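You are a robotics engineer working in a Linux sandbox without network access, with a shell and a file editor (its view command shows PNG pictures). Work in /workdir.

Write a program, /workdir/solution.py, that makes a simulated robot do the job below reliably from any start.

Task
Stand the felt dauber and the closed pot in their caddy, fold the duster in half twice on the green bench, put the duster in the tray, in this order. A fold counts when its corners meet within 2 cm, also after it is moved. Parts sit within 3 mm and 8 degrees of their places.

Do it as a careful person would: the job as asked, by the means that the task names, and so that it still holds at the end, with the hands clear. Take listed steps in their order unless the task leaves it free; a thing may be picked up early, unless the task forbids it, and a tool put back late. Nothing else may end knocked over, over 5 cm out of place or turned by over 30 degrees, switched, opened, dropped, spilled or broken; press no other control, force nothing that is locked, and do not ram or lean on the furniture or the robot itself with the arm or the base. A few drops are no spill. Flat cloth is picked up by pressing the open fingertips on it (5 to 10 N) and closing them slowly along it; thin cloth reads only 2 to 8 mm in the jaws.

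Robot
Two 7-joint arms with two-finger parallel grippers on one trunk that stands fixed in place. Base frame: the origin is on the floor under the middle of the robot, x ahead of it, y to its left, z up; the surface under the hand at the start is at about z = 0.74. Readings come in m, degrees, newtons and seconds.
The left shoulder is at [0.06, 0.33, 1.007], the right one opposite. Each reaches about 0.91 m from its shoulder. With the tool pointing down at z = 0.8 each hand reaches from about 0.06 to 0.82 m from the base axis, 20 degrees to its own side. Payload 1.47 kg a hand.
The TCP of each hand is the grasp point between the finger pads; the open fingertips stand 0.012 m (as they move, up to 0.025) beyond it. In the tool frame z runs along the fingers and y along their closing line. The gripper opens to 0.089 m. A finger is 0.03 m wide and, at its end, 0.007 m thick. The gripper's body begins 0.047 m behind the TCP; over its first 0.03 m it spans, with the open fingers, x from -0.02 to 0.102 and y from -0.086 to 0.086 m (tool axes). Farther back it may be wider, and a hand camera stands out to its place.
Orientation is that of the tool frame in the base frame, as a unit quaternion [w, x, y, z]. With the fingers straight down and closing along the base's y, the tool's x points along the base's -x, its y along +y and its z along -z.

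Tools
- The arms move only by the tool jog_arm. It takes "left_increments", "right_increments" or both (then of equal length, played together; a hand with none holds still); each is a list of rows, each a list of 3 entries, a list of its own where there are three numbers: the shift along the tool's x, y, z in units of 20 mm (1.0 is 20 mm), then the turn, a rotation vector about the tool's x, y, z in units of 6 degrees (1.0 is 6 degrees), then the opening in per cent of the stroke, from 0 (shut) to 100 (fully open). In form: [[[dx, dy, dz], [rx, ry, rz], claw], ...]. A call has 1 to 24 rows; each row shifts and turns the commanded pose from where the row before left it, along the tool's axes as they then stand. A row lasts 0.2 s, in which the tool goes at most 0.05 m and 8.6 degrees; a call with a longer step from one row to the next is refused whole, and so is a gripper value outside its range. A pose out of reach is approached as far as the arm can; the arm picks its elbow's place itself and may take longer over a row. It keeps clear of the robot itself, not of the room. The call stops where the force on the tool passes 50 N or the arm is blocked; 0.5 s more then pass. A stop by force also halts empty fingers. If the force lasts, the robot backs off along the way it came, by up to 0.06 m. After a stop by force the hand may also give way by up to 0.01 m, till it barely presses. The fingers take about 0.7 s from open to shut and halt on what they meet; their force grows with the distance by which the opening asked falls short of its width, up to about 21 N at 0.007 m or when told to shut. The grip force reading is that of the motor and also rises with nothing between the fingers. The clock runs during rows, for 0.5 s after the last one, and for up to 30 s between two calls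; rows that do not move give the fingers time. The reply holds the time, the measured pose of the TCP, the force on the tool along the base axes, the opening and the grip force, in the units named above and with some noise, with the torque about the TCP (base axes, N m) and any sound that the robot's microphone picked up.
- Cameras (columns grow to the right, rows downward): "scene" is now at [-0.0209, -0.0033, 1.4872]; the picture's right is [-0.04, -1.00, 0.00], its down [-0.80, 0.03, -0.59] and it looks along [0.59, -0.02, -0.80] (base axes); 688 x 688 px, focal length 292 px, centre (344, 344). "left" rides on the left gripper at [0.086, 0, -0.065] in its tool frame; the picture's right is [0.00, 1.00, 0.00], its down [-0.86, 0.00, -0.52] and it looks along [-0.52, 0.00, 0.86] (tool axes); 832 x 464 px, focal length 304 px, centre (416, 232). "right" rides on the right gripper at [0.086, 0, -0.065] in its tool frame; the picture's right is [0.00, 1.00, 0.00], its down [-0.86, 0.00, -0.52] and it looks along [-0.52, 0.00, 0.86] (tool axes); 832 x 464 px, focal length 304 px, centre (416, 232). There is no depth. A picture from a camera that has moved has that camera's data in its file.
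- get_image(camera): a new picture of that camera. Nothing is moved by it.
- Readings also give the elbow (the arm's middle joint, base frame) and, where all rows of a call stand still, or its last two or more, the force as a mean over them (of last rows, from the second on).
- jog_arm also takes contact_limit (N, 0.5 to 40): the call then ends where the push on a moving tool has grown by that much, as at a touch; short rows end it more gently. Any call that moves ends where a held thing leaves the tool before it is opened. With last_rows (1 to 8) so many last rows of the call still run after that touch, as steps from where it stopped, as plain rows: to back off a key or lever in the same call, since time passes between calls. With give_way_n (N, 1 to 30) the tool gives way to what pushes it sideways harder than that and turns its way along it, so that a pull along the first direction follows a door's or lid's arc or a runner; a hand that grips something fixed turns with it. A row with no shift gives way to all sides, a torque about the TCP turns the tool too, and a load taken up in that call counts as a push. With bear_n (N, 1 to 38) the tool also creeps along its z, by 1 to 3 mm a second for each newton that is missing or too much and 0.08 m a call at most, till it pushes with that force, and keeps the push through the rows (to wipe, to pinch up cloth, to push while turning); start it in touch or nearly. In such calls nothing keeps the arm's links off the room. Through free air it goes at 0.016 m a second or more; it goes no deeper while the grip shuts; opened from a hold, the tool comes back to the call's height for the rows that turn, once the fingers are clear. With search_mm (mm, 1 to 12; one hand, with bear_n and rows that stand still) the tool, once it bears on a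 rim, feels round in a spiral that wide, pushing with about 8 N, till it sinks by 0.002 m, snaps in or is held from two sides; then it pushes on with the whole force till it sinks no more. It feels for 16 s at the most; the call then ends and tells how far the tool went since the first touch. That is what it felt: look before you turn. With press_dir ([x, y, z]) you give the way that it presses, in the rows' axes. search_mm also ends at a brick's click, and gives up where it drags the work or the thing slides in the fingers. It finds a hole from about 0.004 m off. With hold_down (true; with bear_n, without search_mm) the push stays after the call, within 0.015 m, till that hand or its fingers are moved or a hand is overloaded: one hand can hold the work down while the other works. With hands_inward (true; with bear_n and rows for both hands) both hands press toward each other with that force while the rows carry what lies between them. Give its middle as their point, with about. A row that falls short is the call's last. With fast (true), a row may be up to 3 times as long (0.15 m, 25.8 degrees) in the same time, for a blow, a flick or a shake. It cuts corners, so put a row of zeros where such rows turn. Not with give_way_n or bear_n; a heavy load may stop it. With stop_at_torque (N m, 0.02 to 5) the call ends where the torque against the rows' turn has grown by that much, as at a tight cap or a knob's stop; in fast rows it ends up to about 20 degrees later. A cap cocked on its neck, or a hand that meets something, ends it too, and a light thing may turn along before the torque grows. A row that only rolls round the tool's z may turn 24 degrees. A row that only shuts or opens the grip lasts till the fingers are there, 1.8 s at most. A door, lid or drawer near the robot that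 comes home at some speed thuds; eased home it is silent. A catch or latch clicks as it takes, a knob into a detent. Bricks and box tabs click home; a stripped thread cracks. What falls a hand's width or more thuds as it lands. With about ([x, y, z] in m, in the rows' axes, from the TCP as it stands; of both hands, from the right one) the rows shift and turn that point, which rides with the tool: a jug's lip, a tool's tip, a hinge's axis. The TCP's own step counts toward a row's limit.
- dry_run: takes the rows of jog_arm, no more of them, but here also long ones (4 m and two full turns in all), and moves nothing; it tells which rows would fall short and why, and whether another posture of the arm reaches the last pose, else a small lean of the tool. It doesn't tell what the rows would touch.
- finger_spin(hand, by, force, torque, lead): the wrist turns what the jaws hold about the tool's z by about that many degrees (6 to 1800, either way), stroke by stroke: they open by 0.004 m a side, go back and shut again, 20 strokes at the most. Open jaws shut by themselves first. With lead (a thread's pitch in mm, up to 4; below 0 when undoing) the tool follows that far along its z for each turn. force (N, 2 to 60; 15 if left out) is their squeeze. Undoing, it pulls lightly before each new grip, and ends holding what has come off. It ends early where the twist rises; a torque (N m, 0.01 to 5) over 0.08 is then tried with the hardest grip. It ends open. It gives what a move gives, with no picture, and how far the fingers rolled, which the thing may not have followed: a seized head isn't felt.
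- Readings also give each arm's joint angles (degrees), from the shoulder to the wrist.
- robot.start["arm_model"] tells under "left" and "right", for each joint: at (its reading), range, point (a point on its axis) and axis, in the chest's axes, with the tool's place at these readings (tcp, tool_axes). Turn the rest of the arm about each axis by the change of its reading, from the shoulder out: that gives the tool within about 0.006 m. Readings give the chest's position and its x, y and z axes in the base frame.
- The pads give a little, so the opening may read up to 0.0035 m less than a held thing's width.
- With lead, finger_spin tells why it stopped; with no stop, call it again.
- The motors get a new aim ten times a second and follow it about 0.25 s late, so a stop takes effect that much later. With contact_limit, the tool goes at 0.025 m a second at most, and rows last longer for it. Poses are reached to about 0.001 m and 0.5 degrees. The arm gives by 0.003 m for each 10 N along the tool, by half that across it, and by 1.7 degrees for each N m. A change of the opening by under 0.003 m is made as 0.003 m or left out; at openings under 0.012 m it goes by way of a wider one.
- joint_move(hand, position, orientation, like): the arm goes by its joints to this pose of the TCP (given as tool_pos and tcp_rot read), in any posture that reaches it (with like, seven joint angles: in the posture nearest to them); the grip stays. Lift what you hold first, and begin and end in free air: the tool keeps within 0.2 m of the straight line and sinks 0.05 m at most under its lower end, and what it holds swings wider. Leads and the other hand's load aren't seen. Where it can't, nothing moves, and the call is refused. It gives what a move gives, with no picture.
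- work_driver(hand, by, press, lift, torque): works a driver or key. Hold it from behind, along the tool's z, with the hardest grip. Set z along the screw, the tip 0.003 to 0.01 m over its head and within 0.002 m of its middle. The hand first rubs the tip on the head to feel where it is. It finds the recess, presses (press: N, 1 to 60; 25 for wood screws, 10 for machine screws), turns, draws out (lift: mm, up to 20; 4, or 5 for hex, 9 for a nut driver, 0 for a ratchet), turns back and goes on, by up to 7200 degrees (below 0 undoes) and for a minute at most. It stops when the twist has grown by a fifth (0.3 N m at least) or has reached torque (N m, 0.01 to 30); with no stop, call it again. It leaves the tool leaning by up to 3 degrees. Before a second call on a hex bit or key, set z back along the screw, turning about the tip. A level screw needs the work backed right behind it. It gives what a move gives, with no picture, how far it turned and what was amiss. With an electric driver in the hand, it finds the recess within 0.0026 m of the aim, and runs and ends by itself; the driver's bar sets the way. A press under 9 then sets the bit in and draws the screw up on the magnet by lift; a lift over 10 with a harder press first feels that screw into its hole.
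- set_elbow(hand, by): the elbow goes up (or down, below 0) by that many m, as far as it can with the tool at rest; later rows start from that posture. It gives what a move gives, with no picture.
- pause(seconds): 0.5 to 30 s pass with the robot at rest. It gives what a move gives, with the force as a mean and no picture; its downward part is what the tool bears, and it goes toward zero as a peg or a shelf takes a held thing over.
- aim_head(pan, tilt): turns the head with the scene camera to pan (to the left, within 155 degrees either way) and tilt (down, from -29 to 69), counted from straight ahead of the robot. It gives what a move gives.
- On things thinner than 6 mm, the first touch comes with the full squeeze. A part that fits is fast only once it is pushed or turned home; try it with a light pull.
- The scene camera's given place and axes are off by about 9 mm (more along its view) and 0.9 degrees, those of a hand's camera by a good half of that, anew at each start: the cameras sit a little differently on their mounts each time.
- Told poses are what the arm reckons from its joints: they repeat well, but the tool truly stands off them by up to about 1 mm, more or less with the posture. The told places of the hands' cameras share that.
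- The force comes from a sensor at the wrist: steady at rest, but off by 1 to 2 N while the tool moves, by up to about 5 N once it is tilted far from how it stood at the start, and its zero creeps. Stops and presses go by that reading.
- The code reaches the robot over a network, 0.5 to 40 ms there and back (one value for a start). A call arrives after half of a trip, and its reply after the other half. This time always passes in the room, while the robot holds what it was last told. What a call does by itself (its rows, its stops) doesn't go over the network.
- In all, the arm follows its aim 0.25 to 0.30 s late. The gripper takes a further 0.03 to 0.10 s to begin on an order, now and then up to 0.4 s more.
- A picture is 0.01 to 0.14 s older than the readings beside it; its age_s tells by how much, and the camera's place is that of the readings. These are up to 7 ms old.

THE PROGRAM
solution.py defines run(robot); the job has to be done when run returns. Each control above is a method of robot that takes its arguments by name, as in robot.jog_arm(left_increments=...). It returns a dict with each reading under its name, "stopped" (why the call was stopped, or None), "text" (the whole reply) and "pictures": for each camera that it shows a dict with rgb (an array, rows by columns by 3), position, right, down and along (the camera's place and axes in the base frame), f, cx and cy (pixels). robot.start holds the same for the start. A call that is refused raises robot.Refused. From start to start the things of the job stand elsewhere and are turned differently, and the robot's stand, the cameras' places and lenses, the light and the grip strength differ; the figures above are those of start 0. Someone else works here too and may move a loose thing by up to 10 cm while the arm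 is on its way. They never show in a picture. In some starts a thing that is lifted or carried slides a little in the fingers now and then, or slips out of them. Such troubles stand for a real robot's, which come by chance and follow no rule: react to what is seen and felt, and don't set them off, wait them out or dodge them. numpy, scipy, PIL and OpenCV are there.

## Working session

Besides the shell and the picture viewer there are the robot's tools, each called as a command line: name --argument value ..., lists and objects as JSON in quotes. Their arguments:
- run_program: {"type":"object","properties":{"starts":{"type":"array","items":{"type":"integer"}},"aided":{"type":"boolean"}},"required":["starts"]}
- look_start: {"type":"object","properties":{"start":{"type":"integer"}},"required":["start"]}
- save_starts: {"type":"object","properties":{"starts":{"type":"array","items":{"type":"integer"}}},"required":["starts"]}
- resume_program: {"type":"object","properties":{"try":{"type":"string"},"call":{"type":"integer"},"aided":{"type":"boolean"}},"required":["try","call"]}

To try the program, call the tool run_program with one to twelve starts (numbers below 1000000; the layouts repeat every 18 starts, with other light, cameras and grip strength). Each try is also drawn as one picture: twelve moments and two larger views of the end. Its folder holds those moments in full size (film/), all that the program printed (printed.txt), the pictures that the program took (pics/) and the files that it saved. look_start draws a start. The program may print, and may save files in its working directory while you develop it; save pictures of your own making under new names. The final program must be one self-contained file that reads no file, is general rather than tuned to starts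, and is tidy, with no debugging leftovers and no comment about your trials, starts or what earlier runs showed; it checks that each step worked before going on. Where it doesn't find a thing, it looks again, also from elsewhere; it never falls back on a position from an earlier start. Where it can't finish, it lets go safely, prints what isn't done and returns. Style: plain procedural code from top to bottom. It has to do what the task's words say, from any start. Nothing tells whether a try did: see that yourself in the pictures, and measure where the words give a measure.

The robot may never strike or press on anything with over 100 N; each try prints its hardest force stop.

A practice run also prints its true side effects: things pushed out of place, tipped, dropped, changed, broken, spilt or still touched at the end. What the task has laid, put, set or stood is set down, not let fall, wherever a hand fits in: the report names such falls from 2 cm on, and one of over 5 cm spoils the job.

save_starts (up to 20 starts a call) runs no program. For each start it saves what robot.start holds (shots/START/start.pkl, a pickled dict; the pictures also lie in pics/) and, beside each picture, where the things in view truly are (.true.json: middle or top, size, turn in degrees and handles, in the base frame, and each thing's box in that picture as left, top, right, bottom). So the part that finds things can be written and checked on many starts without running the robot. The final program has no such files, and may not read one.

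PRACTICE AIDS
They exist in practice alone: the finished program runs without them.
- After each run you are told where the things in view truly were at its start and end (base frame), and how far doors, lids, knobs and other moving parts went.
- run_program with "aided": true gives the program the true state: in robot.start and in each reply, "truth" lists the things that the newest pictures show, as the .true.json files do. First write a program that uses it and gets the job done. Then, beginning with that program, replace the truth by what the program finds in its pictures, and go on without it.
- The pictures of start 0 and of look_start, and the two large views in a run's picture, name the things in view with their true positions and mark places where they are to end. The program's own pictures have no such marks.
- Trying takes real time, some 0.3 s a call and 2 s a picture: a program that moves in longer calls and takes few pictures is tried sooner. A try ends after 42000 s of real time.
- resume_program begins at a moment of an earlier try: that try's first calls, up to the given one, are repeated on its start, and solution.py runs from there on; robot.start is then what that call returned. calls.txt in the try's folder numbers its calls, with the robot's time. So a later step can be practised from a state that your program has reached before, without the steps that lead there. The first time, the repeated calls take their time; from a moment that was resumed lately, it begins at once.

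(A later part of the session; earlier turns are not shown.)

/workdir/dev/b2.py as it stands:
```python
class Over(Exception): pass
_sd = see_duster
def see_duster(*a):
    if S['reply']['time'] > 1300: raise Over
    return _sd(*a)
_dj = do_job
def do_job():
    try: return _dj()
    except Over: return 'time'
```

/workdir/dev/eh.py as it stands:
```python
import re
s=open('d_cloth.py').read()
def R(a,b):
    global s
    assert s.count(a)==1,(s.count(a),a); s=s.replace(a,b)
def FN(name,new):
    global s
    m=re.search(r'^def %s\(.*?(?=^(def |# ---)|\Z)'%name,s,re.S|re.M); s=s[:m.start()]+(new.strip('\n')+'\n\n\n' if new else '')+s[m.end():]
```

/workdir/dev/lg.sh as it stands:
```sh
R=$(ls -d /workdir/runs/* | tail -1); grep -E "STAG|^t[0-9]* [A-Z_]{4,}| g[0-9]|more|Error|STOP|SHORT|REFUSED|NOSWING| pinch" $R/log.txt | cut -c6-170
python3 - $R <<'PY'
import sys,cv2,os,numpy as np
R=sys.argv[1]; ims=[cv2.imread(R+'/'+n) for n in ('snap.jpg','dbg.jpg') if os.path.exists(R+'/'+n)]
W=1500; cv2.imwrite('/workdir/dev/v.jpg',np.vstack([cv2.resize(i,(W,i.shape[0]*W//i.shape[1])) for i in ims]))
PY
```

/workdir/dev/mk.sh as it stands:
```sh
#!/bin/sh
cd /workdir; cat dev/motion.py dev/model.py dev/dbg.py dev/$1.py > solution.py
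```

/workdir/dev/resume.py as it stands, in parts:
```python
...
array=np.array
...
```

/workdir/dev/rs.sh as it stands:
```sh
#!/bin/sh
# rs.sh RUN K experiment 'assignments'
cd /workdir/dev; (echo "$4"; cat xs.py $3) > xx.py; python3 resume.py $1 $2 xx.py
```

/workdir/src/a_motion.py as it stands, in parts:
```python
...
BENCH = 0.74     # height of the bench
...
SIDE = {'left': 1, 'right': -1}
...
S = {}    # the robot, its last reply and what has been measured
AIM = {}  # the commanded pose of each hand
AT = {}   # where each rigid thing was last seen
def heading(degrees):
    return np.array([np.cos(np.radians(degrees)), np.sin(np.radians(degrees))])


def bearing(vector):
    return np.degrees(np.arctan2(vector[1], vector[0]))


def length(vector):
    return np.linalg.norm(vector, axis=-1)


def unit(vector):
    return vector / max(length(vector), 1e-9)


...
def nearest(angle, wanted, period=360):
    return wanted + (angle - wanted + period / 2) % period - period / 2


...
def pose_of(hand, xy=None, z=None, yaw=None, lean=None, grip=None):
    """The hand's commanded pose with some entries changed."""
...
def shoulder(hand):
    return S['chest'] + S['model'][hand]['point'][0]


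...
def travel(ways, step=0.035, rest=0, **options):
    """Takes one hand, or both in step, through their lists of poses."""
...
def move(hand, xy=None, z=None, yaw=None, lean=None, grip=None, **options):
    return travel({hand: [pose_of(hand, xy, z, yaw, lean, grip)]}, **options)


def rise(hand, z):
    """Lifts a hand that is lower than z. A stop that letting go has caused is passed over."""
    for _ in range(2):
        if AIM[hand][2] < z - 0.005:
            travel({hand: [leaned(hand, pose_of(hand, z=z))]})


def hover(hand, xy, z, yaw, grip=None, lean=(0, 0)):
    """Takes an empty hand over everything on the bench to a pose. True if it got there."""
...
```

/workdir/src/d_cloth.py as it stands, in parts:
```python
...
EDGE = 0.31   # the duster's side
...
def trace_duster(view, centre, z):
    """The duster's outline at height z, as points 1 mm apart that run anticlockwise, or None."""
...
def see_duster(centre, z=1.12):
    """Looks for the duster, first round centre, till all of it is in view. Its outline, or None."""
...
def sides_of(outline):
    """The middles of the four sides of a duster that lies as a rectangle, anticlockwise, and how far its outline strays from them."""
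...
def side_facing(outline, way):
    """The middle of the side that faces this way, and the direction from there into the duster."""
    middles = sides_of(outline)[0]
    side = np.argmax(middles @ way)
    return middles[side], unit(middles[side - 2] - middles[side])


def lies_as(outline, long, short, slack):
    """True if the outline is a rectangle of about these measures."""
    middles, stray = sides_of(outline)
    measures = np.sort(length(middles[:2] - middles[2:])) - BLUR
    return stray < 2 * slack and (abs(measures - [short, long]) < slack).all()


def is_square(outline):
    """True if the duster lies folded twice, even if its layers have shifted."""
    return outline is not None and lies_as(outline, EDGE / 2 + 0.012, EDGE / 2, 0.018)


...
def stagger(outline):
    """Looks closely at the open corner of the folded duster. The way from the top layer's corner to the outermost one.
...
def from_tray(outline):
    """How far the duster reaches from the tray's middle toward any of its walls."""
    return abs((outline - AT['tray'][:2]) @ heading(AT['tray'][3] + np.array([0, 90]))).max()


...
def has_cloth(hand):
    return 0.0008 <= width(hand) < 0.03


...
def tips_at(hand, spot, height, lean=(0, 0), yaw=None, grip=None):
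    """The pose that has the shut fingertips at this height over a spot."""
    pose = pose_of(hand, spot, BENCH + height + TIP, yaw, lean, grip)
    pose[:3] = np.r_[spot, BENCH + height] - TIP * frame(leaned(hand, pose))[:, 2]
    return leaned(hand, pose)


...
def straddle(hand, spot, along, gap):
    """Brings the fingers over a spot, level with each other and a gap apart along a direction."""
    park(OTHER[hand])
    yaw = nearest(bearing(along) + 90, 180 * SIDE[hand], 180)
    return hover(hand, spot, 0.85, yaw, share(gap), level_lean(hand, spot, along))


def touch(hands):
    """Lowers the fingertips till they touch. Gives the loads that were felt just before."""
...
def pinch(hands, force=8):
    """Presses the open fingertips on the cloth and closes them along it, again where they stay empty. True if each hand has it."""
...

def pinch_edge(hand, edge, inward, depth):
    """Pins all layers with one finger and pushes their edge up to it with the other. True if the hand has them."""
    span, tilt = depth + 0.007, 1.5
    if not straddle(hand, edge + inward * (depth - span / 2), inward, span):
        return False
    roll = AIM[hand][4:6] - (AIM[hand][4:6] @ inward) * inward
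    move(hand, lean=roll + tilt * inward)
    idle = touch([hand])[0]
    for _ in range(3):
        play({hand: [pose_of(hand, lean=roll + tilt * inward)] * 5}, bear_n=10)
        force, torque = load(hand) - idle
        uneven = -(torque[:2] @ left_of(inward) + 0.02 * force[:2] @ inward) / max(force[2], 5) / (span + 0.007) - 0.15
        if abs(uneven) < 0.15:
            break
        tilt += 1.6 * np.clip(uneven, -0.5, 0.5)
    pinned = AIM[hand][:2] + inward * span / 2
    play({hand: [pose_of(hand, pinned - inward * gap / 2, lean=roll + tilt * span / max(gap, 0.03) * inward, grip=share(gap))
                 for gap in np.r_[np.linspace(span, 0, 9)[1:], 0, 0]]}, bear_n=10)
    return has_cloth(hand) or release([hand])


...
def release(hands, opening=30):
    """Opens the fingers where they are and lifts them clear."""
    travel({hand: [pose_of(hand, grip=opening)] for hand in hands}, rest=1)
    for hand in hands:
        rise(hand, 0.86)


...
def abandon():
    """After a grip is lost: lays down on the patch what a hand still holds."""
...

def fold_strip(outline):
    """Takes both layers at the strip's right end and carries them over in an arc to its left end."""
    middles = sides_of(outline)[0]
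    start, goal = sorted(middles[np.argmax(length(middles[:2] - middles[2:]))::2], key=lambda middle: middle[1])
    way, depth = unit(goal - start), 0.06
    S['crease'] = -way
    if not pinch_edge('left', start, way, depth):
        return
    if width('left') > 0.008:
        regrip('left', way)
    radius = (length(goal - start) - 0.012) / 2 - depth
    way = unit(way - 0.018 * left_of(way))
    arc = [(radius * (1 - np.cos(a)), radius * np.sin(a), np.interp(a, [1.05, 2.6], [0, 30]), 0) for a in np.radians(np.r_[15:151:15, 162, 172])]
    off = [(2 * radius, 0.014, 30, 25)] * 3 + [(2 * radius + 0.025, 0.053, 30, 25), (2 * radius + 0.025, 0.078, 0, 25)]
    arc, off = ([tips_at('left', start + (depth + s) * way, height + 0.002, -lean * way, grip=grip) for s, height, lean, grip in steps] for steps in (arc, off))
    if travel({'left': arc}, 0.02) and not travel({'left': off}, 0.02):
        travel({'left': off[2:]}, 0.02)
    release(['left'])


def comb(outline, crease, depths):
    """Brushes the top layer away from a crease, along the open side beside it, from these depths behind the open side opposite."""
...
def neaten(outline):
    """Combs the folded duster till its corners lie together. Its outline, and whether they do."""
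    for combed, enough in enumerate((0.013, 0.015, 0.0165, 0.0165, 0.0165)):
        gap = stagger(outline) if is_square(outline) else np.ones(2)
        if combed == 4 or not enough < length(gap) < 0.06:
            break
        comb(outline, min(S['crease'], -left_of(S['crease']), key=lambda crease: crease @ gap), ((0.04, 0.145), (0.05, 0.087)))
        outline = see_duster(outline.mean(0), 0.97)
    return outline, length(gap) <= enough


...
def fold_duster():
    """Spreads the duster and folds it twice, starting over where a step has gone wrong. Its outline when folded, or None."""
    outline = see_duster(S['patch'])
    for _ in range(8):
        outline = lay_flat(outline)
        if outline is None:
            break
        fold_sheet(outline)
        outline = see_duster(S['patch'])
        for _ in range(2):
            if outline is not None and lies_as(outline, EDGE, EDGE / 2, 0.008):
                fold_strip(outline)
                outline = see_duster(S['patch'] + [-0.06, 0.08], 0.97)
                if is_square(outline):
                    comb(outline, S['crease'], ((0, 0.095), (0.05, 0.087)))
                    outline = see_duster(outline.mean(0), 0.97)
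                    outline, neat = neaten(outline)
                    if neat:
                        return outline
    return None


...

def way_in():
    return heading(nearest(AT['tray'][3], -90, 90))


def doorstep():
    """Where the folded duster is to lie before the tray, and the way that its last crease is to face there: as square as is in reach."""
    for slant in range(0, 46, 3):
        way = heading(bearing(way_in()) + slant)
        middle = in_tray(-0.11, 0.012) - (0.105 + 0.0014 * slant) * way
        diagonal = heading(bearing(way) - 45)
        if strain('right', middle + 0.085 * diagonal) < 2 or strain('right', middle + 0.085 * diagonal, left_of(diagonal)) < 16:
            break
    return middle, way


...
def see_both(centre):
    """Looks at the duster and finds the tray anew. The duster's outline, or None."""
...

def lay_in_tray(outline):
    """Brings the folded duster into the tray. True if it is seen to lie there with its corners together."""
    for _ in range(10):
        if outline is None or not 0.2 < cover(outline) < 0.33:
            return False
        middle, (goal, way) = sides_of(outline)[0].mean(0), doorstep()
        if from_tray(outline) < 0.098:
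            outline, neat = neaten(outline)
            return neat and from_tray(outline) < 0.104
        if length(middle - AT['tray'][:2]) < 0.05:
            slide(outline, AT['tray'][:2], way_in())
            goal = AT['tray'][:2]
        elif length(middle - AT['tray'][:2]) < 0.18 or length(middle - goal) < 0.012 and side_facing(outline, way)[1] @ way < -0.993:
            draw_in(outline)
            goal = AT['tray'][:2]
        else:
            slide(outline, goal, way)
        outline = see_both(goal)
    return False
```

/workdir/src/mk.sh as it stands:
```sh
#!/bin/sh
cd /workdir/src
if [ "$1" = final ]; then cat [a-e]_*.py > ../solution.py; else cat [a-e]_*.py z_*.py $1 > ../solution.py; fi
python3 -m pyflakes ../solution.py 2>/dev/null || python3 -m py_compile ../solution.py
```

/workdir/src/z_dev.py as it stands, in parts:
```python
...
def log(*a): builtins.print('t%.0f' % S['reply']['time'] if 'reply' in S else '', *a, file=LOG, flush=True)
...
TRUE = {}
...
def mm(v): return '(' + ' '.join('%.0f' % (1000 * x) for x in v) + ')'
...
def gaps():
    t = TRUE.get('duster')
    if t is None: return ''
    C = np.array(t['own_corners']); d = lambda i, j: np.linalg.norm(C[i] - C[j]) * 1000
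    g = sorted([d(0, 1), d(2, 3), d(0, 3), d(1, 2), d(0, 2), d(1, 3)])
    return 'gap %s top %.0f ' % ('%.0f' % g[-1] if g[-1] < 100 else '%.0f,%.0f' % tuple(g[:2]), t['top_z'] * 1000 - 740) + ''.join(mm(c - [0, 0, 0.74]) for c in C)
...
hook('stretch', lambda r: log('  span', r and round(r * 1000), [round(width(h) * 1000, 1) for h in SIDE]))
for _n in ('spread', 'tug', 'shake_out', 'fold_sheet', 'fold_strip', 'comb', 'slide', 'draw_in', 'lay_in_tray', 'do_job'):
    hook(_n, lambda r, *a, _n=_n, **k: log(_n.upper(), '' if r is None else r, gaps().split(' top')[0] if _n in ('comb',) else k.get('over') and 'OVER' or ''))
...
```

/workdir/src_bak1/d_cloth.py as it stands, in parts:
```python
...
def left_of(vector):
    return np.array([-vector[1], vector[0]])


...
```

resume_program --try "118_start127" --call 192 --aided true

```text
start 127: the program ran to its end; ended at 452 s after 51 calls; force stops 0; side effects: none; picture: runs/134_start127/film.png
truly, at the start (base frame, m): caddy middle [0.397, -0.249, 0.748], turned -96.0 degrees; turned pot middle [0.304, -0.087, 0.759], turned -106.0 degrees; turned lid middle [0.295, -0.236, 0.756], turned -151.0 degrees; felt dauber middle [0.398, -0.358, 0.767], turned 32.0 degrees; duster middle [0.403, 0.031, 0.756], its own corners [[0.436, 0.053, 0.741], [0.491, -0.007, 0.764], [0.294, -0.011, 0.741], [0.383, 0.107, 0.741]], 26% lying open; green bench top [0.59, -0.37, 0.74], turned -180.0 degrees; tray top [0.581, -0.246, 0.745], turned -82.0 degrees; maple pillar middle [0.362, -0.423, 0.822], turned -90.0 degrees; maple pillar middle [0.362, -0.471, 0.822], turned -90.0 degrees; maple pillar middle [0.362, -0.519, 0.822], turned -90.0 degrees; vane wheel middle [0.528, -0.48, 0.763],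 turned -90.0 degrees; red candle middle [0.308, -0.423, 0.78], turned -90.0 degrees; maple pillar middle [0.362, -0.567, 0.822], turned -90.0 degrees; red candle middle [0.308, -0.471, 0.78], turned -90.0 degrees; tray middle [0.581, -0.246, 0.755], turned -82.0 degrees; pillar rack middle [0.335, -0.495, 0.752], turned -90.0 degrees
truly, at the end (base frame, m): caddy middle [0.398, -0.249, 0.748], turned -96.0 degrees; turned pot middle [0.401, -0.221, 0.763], turned -111.0 degrees; turned lid middle [0.402, -0.22, 0.79], turned -148.0 degrees; felt dauber middle [0.394, -0.291, 0.771], turned 32.0 degrees; duster middle [0.583, -0.271, 0.75], its own corners [[0.644, -0.186, 0.746], [0.643, -0.185, 0.747], [0.64, -0.186, 0.748], [0.648, -0.197, 0.746]], 24% lying open; green bench top [0.59, -0.37, 0.74], turned -180.0 degrees; tray top [0.581, -0.246, 0.745], turned -82.0 degrees; tray middle [0.581, -0.246, 0.755], turned -82.0 degrees; postal carton back wall middle [0.43, 0.6, 0.751], turned to 178.0 degrees (shut 90.0, open 0.0); postal carton back bottom flap middle [0.341, 0.6, 0.751], turned to 0.0 degrees (shut 90.0, open 0.0); postal carton back top flap middle [0.519, 0.6, 0.751], turned to 0.0 degrees (shut 90.0, open 0.0); red tape gun middle [0.454, 0.4, 0.769], turned 0.0 degrees; maple pillar middle [0.362, -0.423, 0.822], turned -90.0 degrees; vane wheel middle [0.528, -0.48, 0.763], turned -90.0 degrees; maple pillar middle [0.362, -0.471, 0.822], turned -90.0 degrees; postal carton front bottom flap middle [0.341, 0.75, 0.742], turned to 0.0 degrees (shut 90.0, open 0.0)
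truly, parts that move: postal carton back wall turns from 90 (shut) to 0 (open) degrees: 178 at the start, 178 to 178 on the way, 178 at the end; postal carton back top flap turns from 90 (shut) to 0 (open) degrees: 0 at the start, 0 to 0 on the way, 0 at the end; postal carton back bottom flap turns from 90 (shut) to 0 (open) degrees: 0 at the start, 0 to 0 on the way, 0 at the end; postal carton front bottom flap turns from 90 (shut) to 0 (open) degrees: 0 at the start, 0 to 0 on the way, 0 at the end; postal carton left wall turns from 90 (shut) to 0 (open) degrees: 2 at the start, 2 to 2 on the way, 2 at the end; postal carton left bottom flap turns from 90 (shut) to 0 (open) degrees: 0 at the start, 0 to 0 on the way, 0 at the end; postal carton left top flap turns from 90 (shut) to 0 (open) degrees: 0 at the start, 0 to 0 on the way, 0 at the end; postal carton right bottom flap turns from 90 (shut) to 0 (open) degrees: -0 at the start, -0 to -0 on the way, -0 at the end
```

```bash
cd /workdir/dev; sh lg.sh
```

```text
 g2 gap 4,6 top 19 (474 -77 1)(476 202 1)(478 196 1)(478 -76 1) (466 65 768) w4.2 | (338 67 769) w3.0
 g3 gap 27 top 173 (479 206 14)(475 226 17)(474 226 21)(482 200 19) (463 207 923) w4.2 | (338 205 921) w3.4
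 g4 gap 12 top 21 (472 107 1)(470 108 2)(466 106 3)(476 100 1)
 g0 gap 12 top 16 (474 106 1)(471 107 2)(467 105 3)(477 99 1)
 pinch True [5.3]
 g5 gap 17 top 221 (472 68 59)(467 80 61)(465 81 68)(472 67 62)
 g6 gap 23 top 171 (640 -169 10)(633 -153 11)(629 -150 17)(641 -169 13)
 g7 gap 15 top 38 (644 -186 6)(643 -185 7)(639 -185 8)(648 -197 6)
 g9 gap 14 top 36 (644 -186 6)(643 -185 7)(640 -186 8)(648 -197 6)
```

View /workdir/dev/v.jpg

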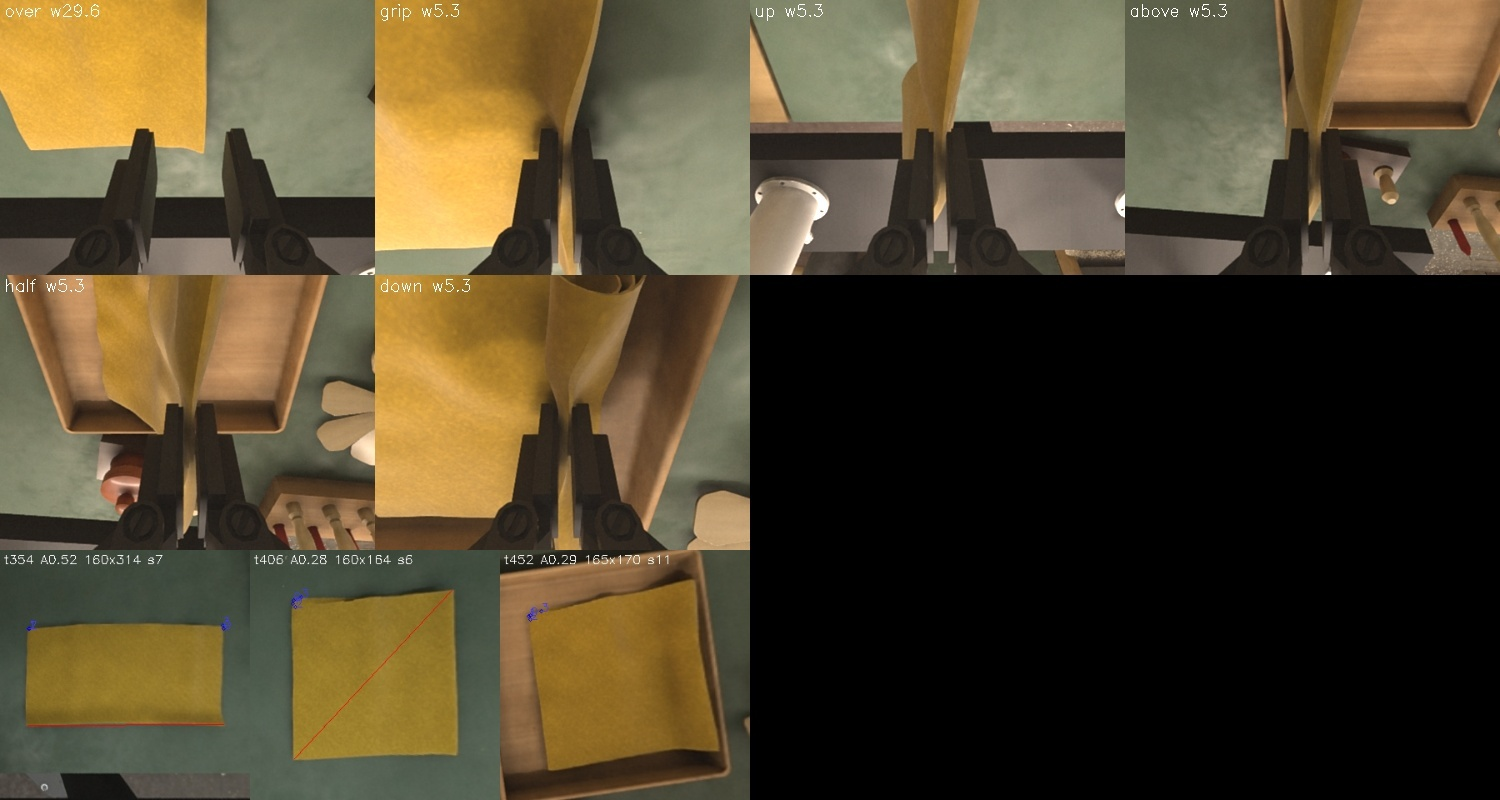

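```bash
cd /workdir/src; cat ../dev/eh.py - > ../dev/e6.py <<'EOF'
for n in ('pinch_edge','regrip','doorstep','draw_in'): FN(n,'')
FN('fold_strip','''
def back_to_back(steps, turn, span, step):
    """Moves hands that are close together, and lean apart, through steps of (middle, height, opening). True if they got through."""
    return travel({hand: [tips_at(hand, middle + side * span / 2 * heading(turn), height, -side * 8 * heading(turn), turn + 90 + 90 * side, grip)
                          for middle, height, grip in steps] for hand, side in SIDE.items()}, step)


def fold_strip(outline):
    """Lifts the strip along its short middle line, so that the halves hang together, and lays it down as a square."""
    middles = sides_of(outline)[0]
    near, far = sorted(middles[np.argmin(length(middles[:2] - middles[2:]))::2], key=lambda middle: middle[0])
    turn, span = bearing(far - near), length(far - near) - 0.04
    way = S['crease'] = heading(turn - 90)
    middle, end = (near + far) / 2, np.array([max(near[0], 0.33) + 0.08, S['patch'][1] - 0.1])
    if not (hover('left', far - 0.1 * way, 0.87, turn + 180, 55) and hover('right', near + 0.15 * way, 0.87, turn, 55)
            and back_to_back([(middle, 0.06, 55)], turn, span, 0.035) and pinch(SIDE)):
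        return release(SIDE)
    slope = [(end + s * way, height, 0) for s, height in ((-0.22, 0.16), (-0.22, 0.16), (-0.17, 0.115), (-0.12, 0.085), (-0.06, 0.04), (-0.02, 0.012), (0, 0.007))]
    if not (back_to_back([(middle, 0.04, 0), (middle, 0.165, 0)] + slope, turn, span, 0.02) and all(map(has_cloth, SIDE))):
        return abandon()
    for _ in range(2):
        if back_to_back([(end, 0.007, 16)] * 3 + [(end, 0.1, 16)], turn, span, 0.02):
            break
    move('right', AIM['right'][:2] + 0.2 * way, 0.98)
''')
FN('slide','''
def centre_up(outline):
    """Slides the folded duster to the tray's middle under two level fingertips."""
    middle, turn = sides_of(outline)[0].mean(0), nearest(AT['tray'][3] - bearing(side_facing(outline, S['crease'])[1]), 0, 90)
    if straddle('right', middle, left_of(unit(middle - shoulder('right')[:2])), 0.06):
        touch(['right'])
        travel({'right': [AIM['right'], pose_of('right', AT['tray'][:2], yaw=AIM['right'][3] + turn)]}, 0.008, bear_n=5)
    rise('right', 0.86)


def lift_in(outline):
    """Takes the folded duster by its last crease, lets it hang, and lays it down from one of the tray's walls toward the other."""
    edge, inward = side_facing(outline, S['crease'])
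    spot = edge + 0.016 * inward
    if not (straddle('right', spot, inward, 0.036) and pinch(['right'], 4)):
        return release(['right'])
    yaw = AIM['right'][3] + nearest(bearing(way_in()) - bearing(-inward), 0)
    up = [tips_at('right', spot + s * inward, height) for s, height in ((0.03, 0.05), (0.09, 0.13), (0.1, 0.23))]
    over, *down = [tips_at('right', in_tray(s), height, yaw=yaw)
                   for s, height in ((-0.09, 0.23), (-0.085, 0.17), (-0.07, 0.145), (-0.025, 0.11), (0.025, 0.055), (0.056, 0.02), (0.062, 0.012))]
    if travel({'right': up + [over]}, 0.02, rest=3) and travel({'right': down}, 0.015):
        S['crease'] = way_in()
    elif has_cloth('right'):
        return abandon()
    release(['right'], 20)
''')
FN('in_tray','''
def way_in():
    return heading(nearest(AT['tray'][3], -90, 90))


def in_tray(inward):
    return AT['tray'][:2] + inward * way_in()
''')
s=s.replace('''def way_in():
    return heading(nearest(AT['tray'][3], -90, 90))


def centre_up''','def centre_up')
FN('lay_in_tray','''
def lay_in_tray(outline):
    """Brings the folded duster into the tray. True if it is seen to lie there with its corners together."""
    for _ in range(6):
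        if not is_square(outline):
            return False
        if from_tray(outline) < 0.1:
            outline, neat = neaten(outline)
            if not neat or from_tray(outline) < 0.104:
                return neat
        if length(outline.mean(0) - AT['tray'][:2]) < 0.05:
            centre_up(outline)
        else:
            lift_in(outline)
        outline = see_both(AT['tray'][:2])
    return False
''')
R('''                outline = see_duster(S['patch'] + [-0.06, 0.08], 0.97)
                if is_square(outline):
                    comb(outline, S['crease'], ((0, 0.095), (0.05, 0.087)))
                    outline = see_duster(outline.mean(0), 0.97)
                    outline, neat = neaten(outline)
                    if neat:
                        return outline
''','''                outline, neat = neaten(see_duster(S['patch'] + [-0.06, -0.04], 0.97))
                if neat:
                    return outline
''')
R('(0.013, 0.015, 0.0165, 0.0165, 0.0165)','(0.015, 0.015, 0.0165, 0.0165, 0.0165)')
open('d_cloth.py','w').write(s)
EOF
python3 ../dev/e6.py; sed -i "s/'slide', 'draw_in'/'centre_up', 'lift_in'/; s/^hook('pinch', .*/hook('pinch', lambda r, hands, *a: log(' pinch', r, [round(1000 * width(h), 1) for h in hands]))/" z_dev.py; sh mk.sh ../dev/b2.py; grep -n "def way_in" d_cloth.py; cat > ../dev/x52.py <<'EOF'
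def experiment():
    o=see_duster(S['patch']); fold_strip(o); o,neat=neaten(see_duster(S['patch']+[-0.06,-0.04],0.97)); log(' g0',neat,gaps())
    if neat: lay_in_tray(o); log(' g9',gaps(),mm(AT['tray'][:2]))
EOF
cd ../dev; sh rs.sh 118_start127 5 x52.py "V={}"
```

```text
492:def way_in():
['192 351.8 s get_image\n']
```

resume_program --try "118_start127" --call 192 --aided true

```text
start 127: the program ran to its end; ended at 526 s after 89 calls; force stops 0; side effects: none; picture: runs/135_start127/film.png
truly, at the start (base frame, m): caddy middle [0.397, -0.249, 0.748], turned -96.0 degrees; turned pot middle [0.304, -0.087, 0.759], turned -106.0 degrees; turned lid middle [0.295, -0.236, 0.756], turned -151.0 degrees; felt dauber middle [0.398, -0.358, 0.767], turned 32.0 degrees; duster middle [0.403, 0.031, 0.756], its own corners [[0.436, 0.053, 0.741], [0.491, -0.007, 0.764], [0.294, -0.011, 0.741], [0.383, 0.107, 0.741]], 26% lying open; green bench top [0.59, -0.37, 0.74], turned -180.0 degrees; tray top [0.581, -0.246, 0.745], turned -82.0 degrees; maple pillar middle [0.362, -0.423, 0.822], turned -90.0 degrees; maple pillar middle [0.362, -0.471, 0.822], turned -90.0 degrees; maple pillar middle [0.362, -0.519, 0.822], turned -90.0 degrees; vane wheel middle [0.528, -0.48, 0.763], turned -90.0 degrees; red candle middle [0.308, -0.423, 0.78], turned -90.0 degrees; maple pillar middle [0.362, -0.567, 0.822], turned -90.0 degrees; red candle middle [0.308, -0.471, 0.78], turned -90.0 degrees; tray middle [0.581, -0.246, 0.755], turned -82.0 degrees; pillar rack middle [0.335, -0.495, 0.752], turned -90.0 degrees
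truly, at the end (base frame, m): caddy middle [0.398, -0.249, 0.748], turned -96.0 degrees; turned pot middle [0.401, -0.221, 0.763], turned -111.0 degrees; turned lid middle [0.402, -0.22, 0.79], turned -148.0 degrees; felt dauber middle [0.394, -0.291, 0.771], turned 32.0 degrees; duster middle [0.635, -0.247, 0.751], its own corners [[0.688, -0.187, 0.749], [0.688, -0.173, 0.752], [0.688, -0.172, 0.755], [0.686, -0.194, 0.746]], 24% lying open; green bench top [0.59, -0.37, 0.74], turned -180.0 degrees; tray top [0.597, -0.244, 0.745], turned -83.0 degrees; tray middle [0.597, -0.244, 0.755], turned -83.0 degrees; postal carton back wall middle [0.43, 0.6, 0.751], turned to 178.0 degrees (shut 90.0, open 0.0); postal carton back bottom flap middle [0.341, 0.6, 0.751], turned to 0.0 degrees (shut 90.0, open 0.0); postal carton back top flap middle [0.519, 0.6, 0.751], turned to 0.0 degrees (shut 90.0, open 0.0); red tape gun middle [0.454, 0.4, 0.769], turned 0.0 degrees; vane wheel middle [0.528, -0.48, 0.763], turned -90.0 degrees; maple pillar middle [0.362, -0.423, 0.822], turned -90.0 degrees; maple pillar middle [0.362, -0.471, 0.822], turned -90.0 degrees; postal carton front bottom flap middle [0.341, 0.75, 0.742], turned to 0.0 degrees (shut 90.0, open 0.0)
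truly, parts that move: postal carton back wall turns from 90 (shut) to 0 (open) degrees: 178 at the start, 178 to 178 on the way, 178 at the end; postal carton back bottom flap turns from 90 (shut) to 0 (open) degrees: 0 at the start, 0 to 0 on the way, 0 at the end; postal carton back top flap turns from 90 (shut) to 0 (open) degrees: 0 at the start, 0 to 0 on the way, 0 at the end; postal carton front bottom flap turns from 90 (shut) to 0 (open) degrees: 0 at the start, 0 to 0 on the way, 0 at the end; postal carton left wall turns from 90 (shut) to 0 (open) degrees: 2 at the start, 2 to 2 on the way, 2 at the end; postal carton left bottom flap turns from 90 (shut) to 0 (open) degrees: 0 at the start, 0 to 0 on the way, 0 at the end; postal carton left top flap turns from 90 (shut) to 0 (open) degrees: 0 at the start, 0 to 0 on the way, 0 at the end
```

```bash
cd /workdir/dev; sh lg.sh
```

```text
 pinch True [7.6, 3.4]
FOLD_STRIP  
STAG 12 (5 -11) gap 11
 g0 True gap 11 top 16 (485 106 2)(483 107 2)(481 103 3)(489 98 1)
 pinch True [3.4]
LIFT_IN  
STAG 26 (11 -23) gap 37
COMB  gap 38
STAG 19 (17 -9) gap 38
COMB  gap 24
LAY_IN_TRAY False 
 g9 gap 24 top 33 (688 -187 9)(688 -173 12)(688 -172 15)(686 -194 6) (582 -243)
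```

View /workdir/dev/v.jpg

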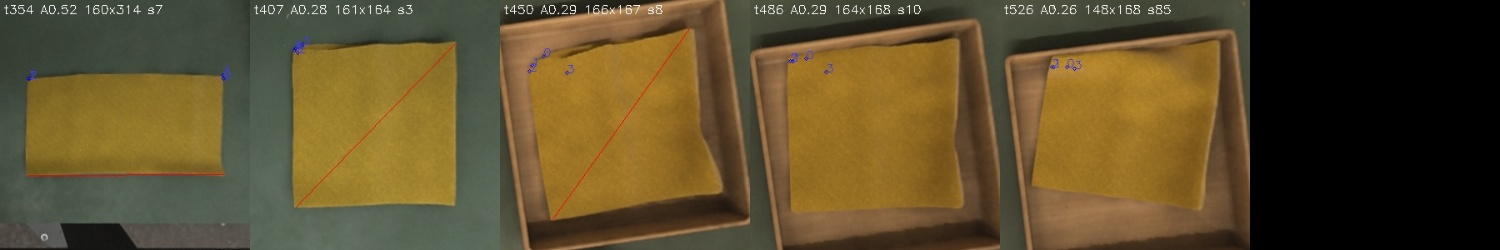

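```bash
cd /workdir/src; cat ../dev/eh.py - > ../dev/e7.py <<'EOF'
R('((-0.09, 0.23), (-0.085, 0.17), (-0.07, 0.145), (-0.025, 0.11), (0.025, 0.055), (0.056, 0.02), (0.062, 0.012))','((-0.15, 0.23), (-0.15, 0.165), (-0.1, 0.155), (-0.045, 0.13), (0, 0.09), (0.035, 0.05), (0.058, 0.02), (0.064, 0.012))')
R('((-0.22, 0.16), (-0.22, 0.16), (-0.17, 0.115), (-0.12, 0.085), (-0.06, 0.04), (-0.02, 0.012), (0, 0.007))','((-0.24, 0.16), (-0.235, 0.148), (-0.16, 0.12), (-0.06, 0.04), (-0.02, 0.012), (0, 0.007))')
open('d_cloth.py','w').write(s)
EOF
python3 ../dev/e7.py; cat > ../dev/x52.py <<'EOF'
def rel():
    C=np.array(TRUE['duster']['own_corners'])[:,:2]-AT['tray'][:2]
    return ''.join(mm([c@way_in(),c@left_of(way_in())]) for c in C)
def experiment():
    o=see_duster(S['patch']); fold_strip(o); o=see_duster(S['patch']+[-0.06,-0.04],0.97); stagger(o); log(' g0',gaps())
    for k in range(3):
        lift_in(o); o=see_both(AT['tray'][:2]); log(' g9',gaps().split('(')[0],rel(),'from %.0f'%(1000*from_tray(o))); stagger(o)
EOF
cd ../dev; sh rs.sh 118_start127 5 x52.py "V={}"
```

```text
['192 351.8 s get_image\n']
```

resume_program --try "118_start127" --call 192 --aided true

```text
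start 127: the program ran to its end; ended at 525 s after 86 calls; force stops 0; side effects: none; picture: runs/136_start127/film.png
truly, at the start (base frame, m): caddy middle [0.397, -0.249, 0.748], turned -96.0 degrees; turned pot middle [0.304, -0.087, 0.759], turned -106.0 degrees; turned lid middle [0.295, -0.236, 0.756], turned -151.0 degrees; felt dauber middle [0.398, -0.358, 0.767], turned 32.0 degrees; duster middle [0.403, 0.031, 0.756], its own corners [[0.436, 0.053, 0.741], [0.491, -0.007, 0.764], [0.294, -0.011, 0.741], [0.383, 0.107, 0.741]], 26% lying open; green bench top [0.59, -0.37, 0.74], turned -180.0 degrees; tray top [0.581, -0.246, 0.745], turned -82.0 degrees; maple pillar middle [0.362, -0.423, 0.822], turned -90.0 degrees; maple pillar middle [0.362, -0.471, 0.822], turned -90.0 degrees; maple pillar middle [0.362, -0.519, 0.822], turned -90.0 degrees; vane wheel middle [0.528, -0.48, 0.763], turned -90.0 degrees; red candle middle [0.308, -0.423, 0.78], turned -90.0 degrees; maple pillar middle [0.362, -0.567, 0.822], turned -90.0 degrees; red candle middle [0.308, -0.471, 0.78], turned -90.0 degrees; tray middle [0.581, -0.246, 0.755], turned -82.0 degrees; pillar rack middle [0.335, -0.495, 0.752], turned -90.0 degrees
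truly, at the end (base frame, m): caddy middle [0.398, -0.249, 0.748], turned -96.0 degrees; turned pot middle [0.401, -0.221, 0.763], turned -111.0 degrees; turned lid middle [0.402, -0.22, 0.79], turned -148.0 degrees; felt dauber middle [0.394, -0.291, 0.771], turned 32.0 degrees; duster middle [0.581, -0.237, 0.748], its own corners [[0.644, -0.152, 0.747], [0.642, -0.152, 0.748], [0.638, -0.155, 0.749], [0.643, -0.153, 0.746]], 26% lying open; green bench top [0.59, -0.37, 0.74], turned -180.0 degrees; tray top [0.581, -0.245, 0.745], turned -82.0 degrees; tray middle [0.581, -0.245, 0.755], turned -82.0 degrees; postal carton back wall middle [0.43, 0.6, 0.751], turned to 178.0 degrees (shut 90.0, open 0.0); postal carton back bottom flap middle [0.341, 0.6, 0.751], turned to 0.0 degrees (shut 90.0, open 0.0); postal carton back top flap middle [0.519, 0.6, 0.751], turned to 0.0 degrees (shut 90.0, open 0.0); red tape gun middle [0.454, 0.4, 0.769], turned 0.0 degrees; vane wheel middle [0.528, -0.48, 0.763], turned -90.0 degrees; postal carton front bottom flap middle [0.341, 0.75, 0.742], turned to 0.0 degrees (shut 90.0, open 0.0); postal carton left wall middle [0.43, 0.78, 0.748], turned to 2.0 degrees (shut 90.0, open 0.0); postal carton left bottom flap middle [0.345, 0.78, 0.748], turned to 0.0 degrees (shut 90.0, open 0.0)
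truly, parts that move: postal carton back wall turns from 90 (shut) to 0 (open) degrees: 178 at the start, 178 to 178 on the way, 178 at the end; postal carton back bottom flap turns from 90 (shut) to 0 (open) degrees: 0 at the start, 0 to 0 on the way, 0 at the end; postal carton back top flap turns from 90 (shut) to 0 (open) degrees: 0 at the start, 0 to 0 on the way, 0 at the end; postal carton front bottom flap turns from 90 (shut) to 0 (open) degrees: 0 at the start, 0 to 0 on the way, 0 at the end; postal carton left wall turns from 90 (shut) to 0 (open) degrees: 2 at the start, 2 to 2 on the way, 2 at the end; postal carton left bottom flap turns from 90 (shut) to 0 (open) degrees: 0 at the start, 0 to 0 on the way, 0 at the end; postal carton left top flap turns from 90 (shut) to 0 (open) degrees: 0 at the start, 0 to 0 on the way, 0 at the end
```

```bash
cd /workdir/dev; sh lg.sh
```

```text
 pinch True [4.6, 8.0]
FOLD_STRIP  
STAG 12 (6 -11) gap 10
 g0 gap 10 top 16 (483 107 2)(481 108 2)(478 105 3)(487 100 1)
 pinch True [3.4]
LIFT_IN  
 g9 gap 9 top 20  (-73 77)(-75 69)(-71 68)(-73 74) from 90
STAG 8 (7 -5) gap 9
 pinch True [2.3]
LIFT_IN  
 g9 gap 8 top 19  (-81 74)(-81 71)(-79 66)(-79 73) from 87
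STAG 9 (8 -4) gap 8
 pinch True [1.9]
LIFT_IN  
 g9 gap 7 top 20  (-81 74)(-82 72)(-79 67)(-81 72) from 87
STAG 8 (7 -3) gap 7
```

View /workdir/dev/v.jpg

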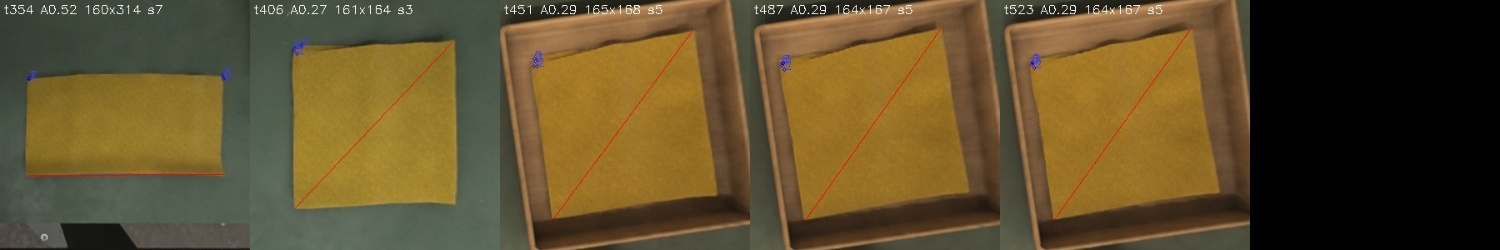

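```bash
cd /workdir/src; cat ../dev/eh.py - > ../dev/e8.py <<'EOF'
for n in ('comb','neaten','centre_up'): FN(n,'')
R('''                outline, neat = neaten(see_duster(S['patch'] + [-0.06, -0.04], 0.97))
                if neat:
''','''                outline = see_duster(S['patch'] + [-0.06, -0.04], 0.97)
                if corners_meet(outline):
''')
R('''def from_tray(''','''def corners_meet(outline):
    """True if the duster lies folded twice with its corners together. A top half that is too long shows in its measures."""
    return is_square(outline) and lies_as(outline, EDGE / 2 + 0.006, EDGE / 2, 0.012) and length(stagger(outline)) < 0.017


def from_tray(''')
FN('lay_in_tray','''
def lay_in_tray(outline):
    """Lays the folded duster into the tray, again if it lands badly. True if it is seen to lie there with its corners together."""
    for _ in range(5):
        lift_in(outline)
        outline = see_both(AT['tray'][:2])
        if not is_square(outline):
            break
        if from_tray(outline) < 0.1 and corners_meet(outline):
            return True
    return False
''')
R("trace_duster(view, centre, BENCH + 0.002)","trace_duster(view, centre, BENCH + (0.01 if length(centre - AT['tray'][:2]) < 0.05 else 0.002))")
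open('d_cloth.py','w').write(s)
EOF
python3 ../dev/e8.py; sh mk.sh ../dev/b2.py; rm -rf ../src_bak9; cp -r ../src ../src_bak9; cat > ../dev/sm.sh <<'EOF'
cd /workdir/runs; for d in $1_*; do echo -n "== ${d#*start} "; grep -E "STAG|^t[0-9]* [A-Z_]{4,}|Error| pinch |  STOP|SHORT|REFUSED" $d/log.txt | grep -v STOW | awk '/ pinch /{p=$0; sub(/.*pinch /,"",p); next} /FOLD_STRIP|LIFT_IN/{print $0 p; next} /STOP|SHORT/{next} {print}' | sed -E 's/^t([0-9]+) FOLD_SHEET/|\1 F1/; s/^t([0-9]+) DO_JOB/END\1/; s/^t[0-9]+ +//; s/SPREAD +OVER/O/; s/SPREAD/S/; s/FOLD_STRIP */F2/; s/True \[/[/; s/SHAKE_OUT/SH/; s/ gap /g/; s/STAG /E/; s/LIFT_IN */IN/; s/LAY_IN_TRAY/LAY/' | tr '\n' ' ' | tr -s ' '; echo; done
EOF
```

```text
(no output)
```

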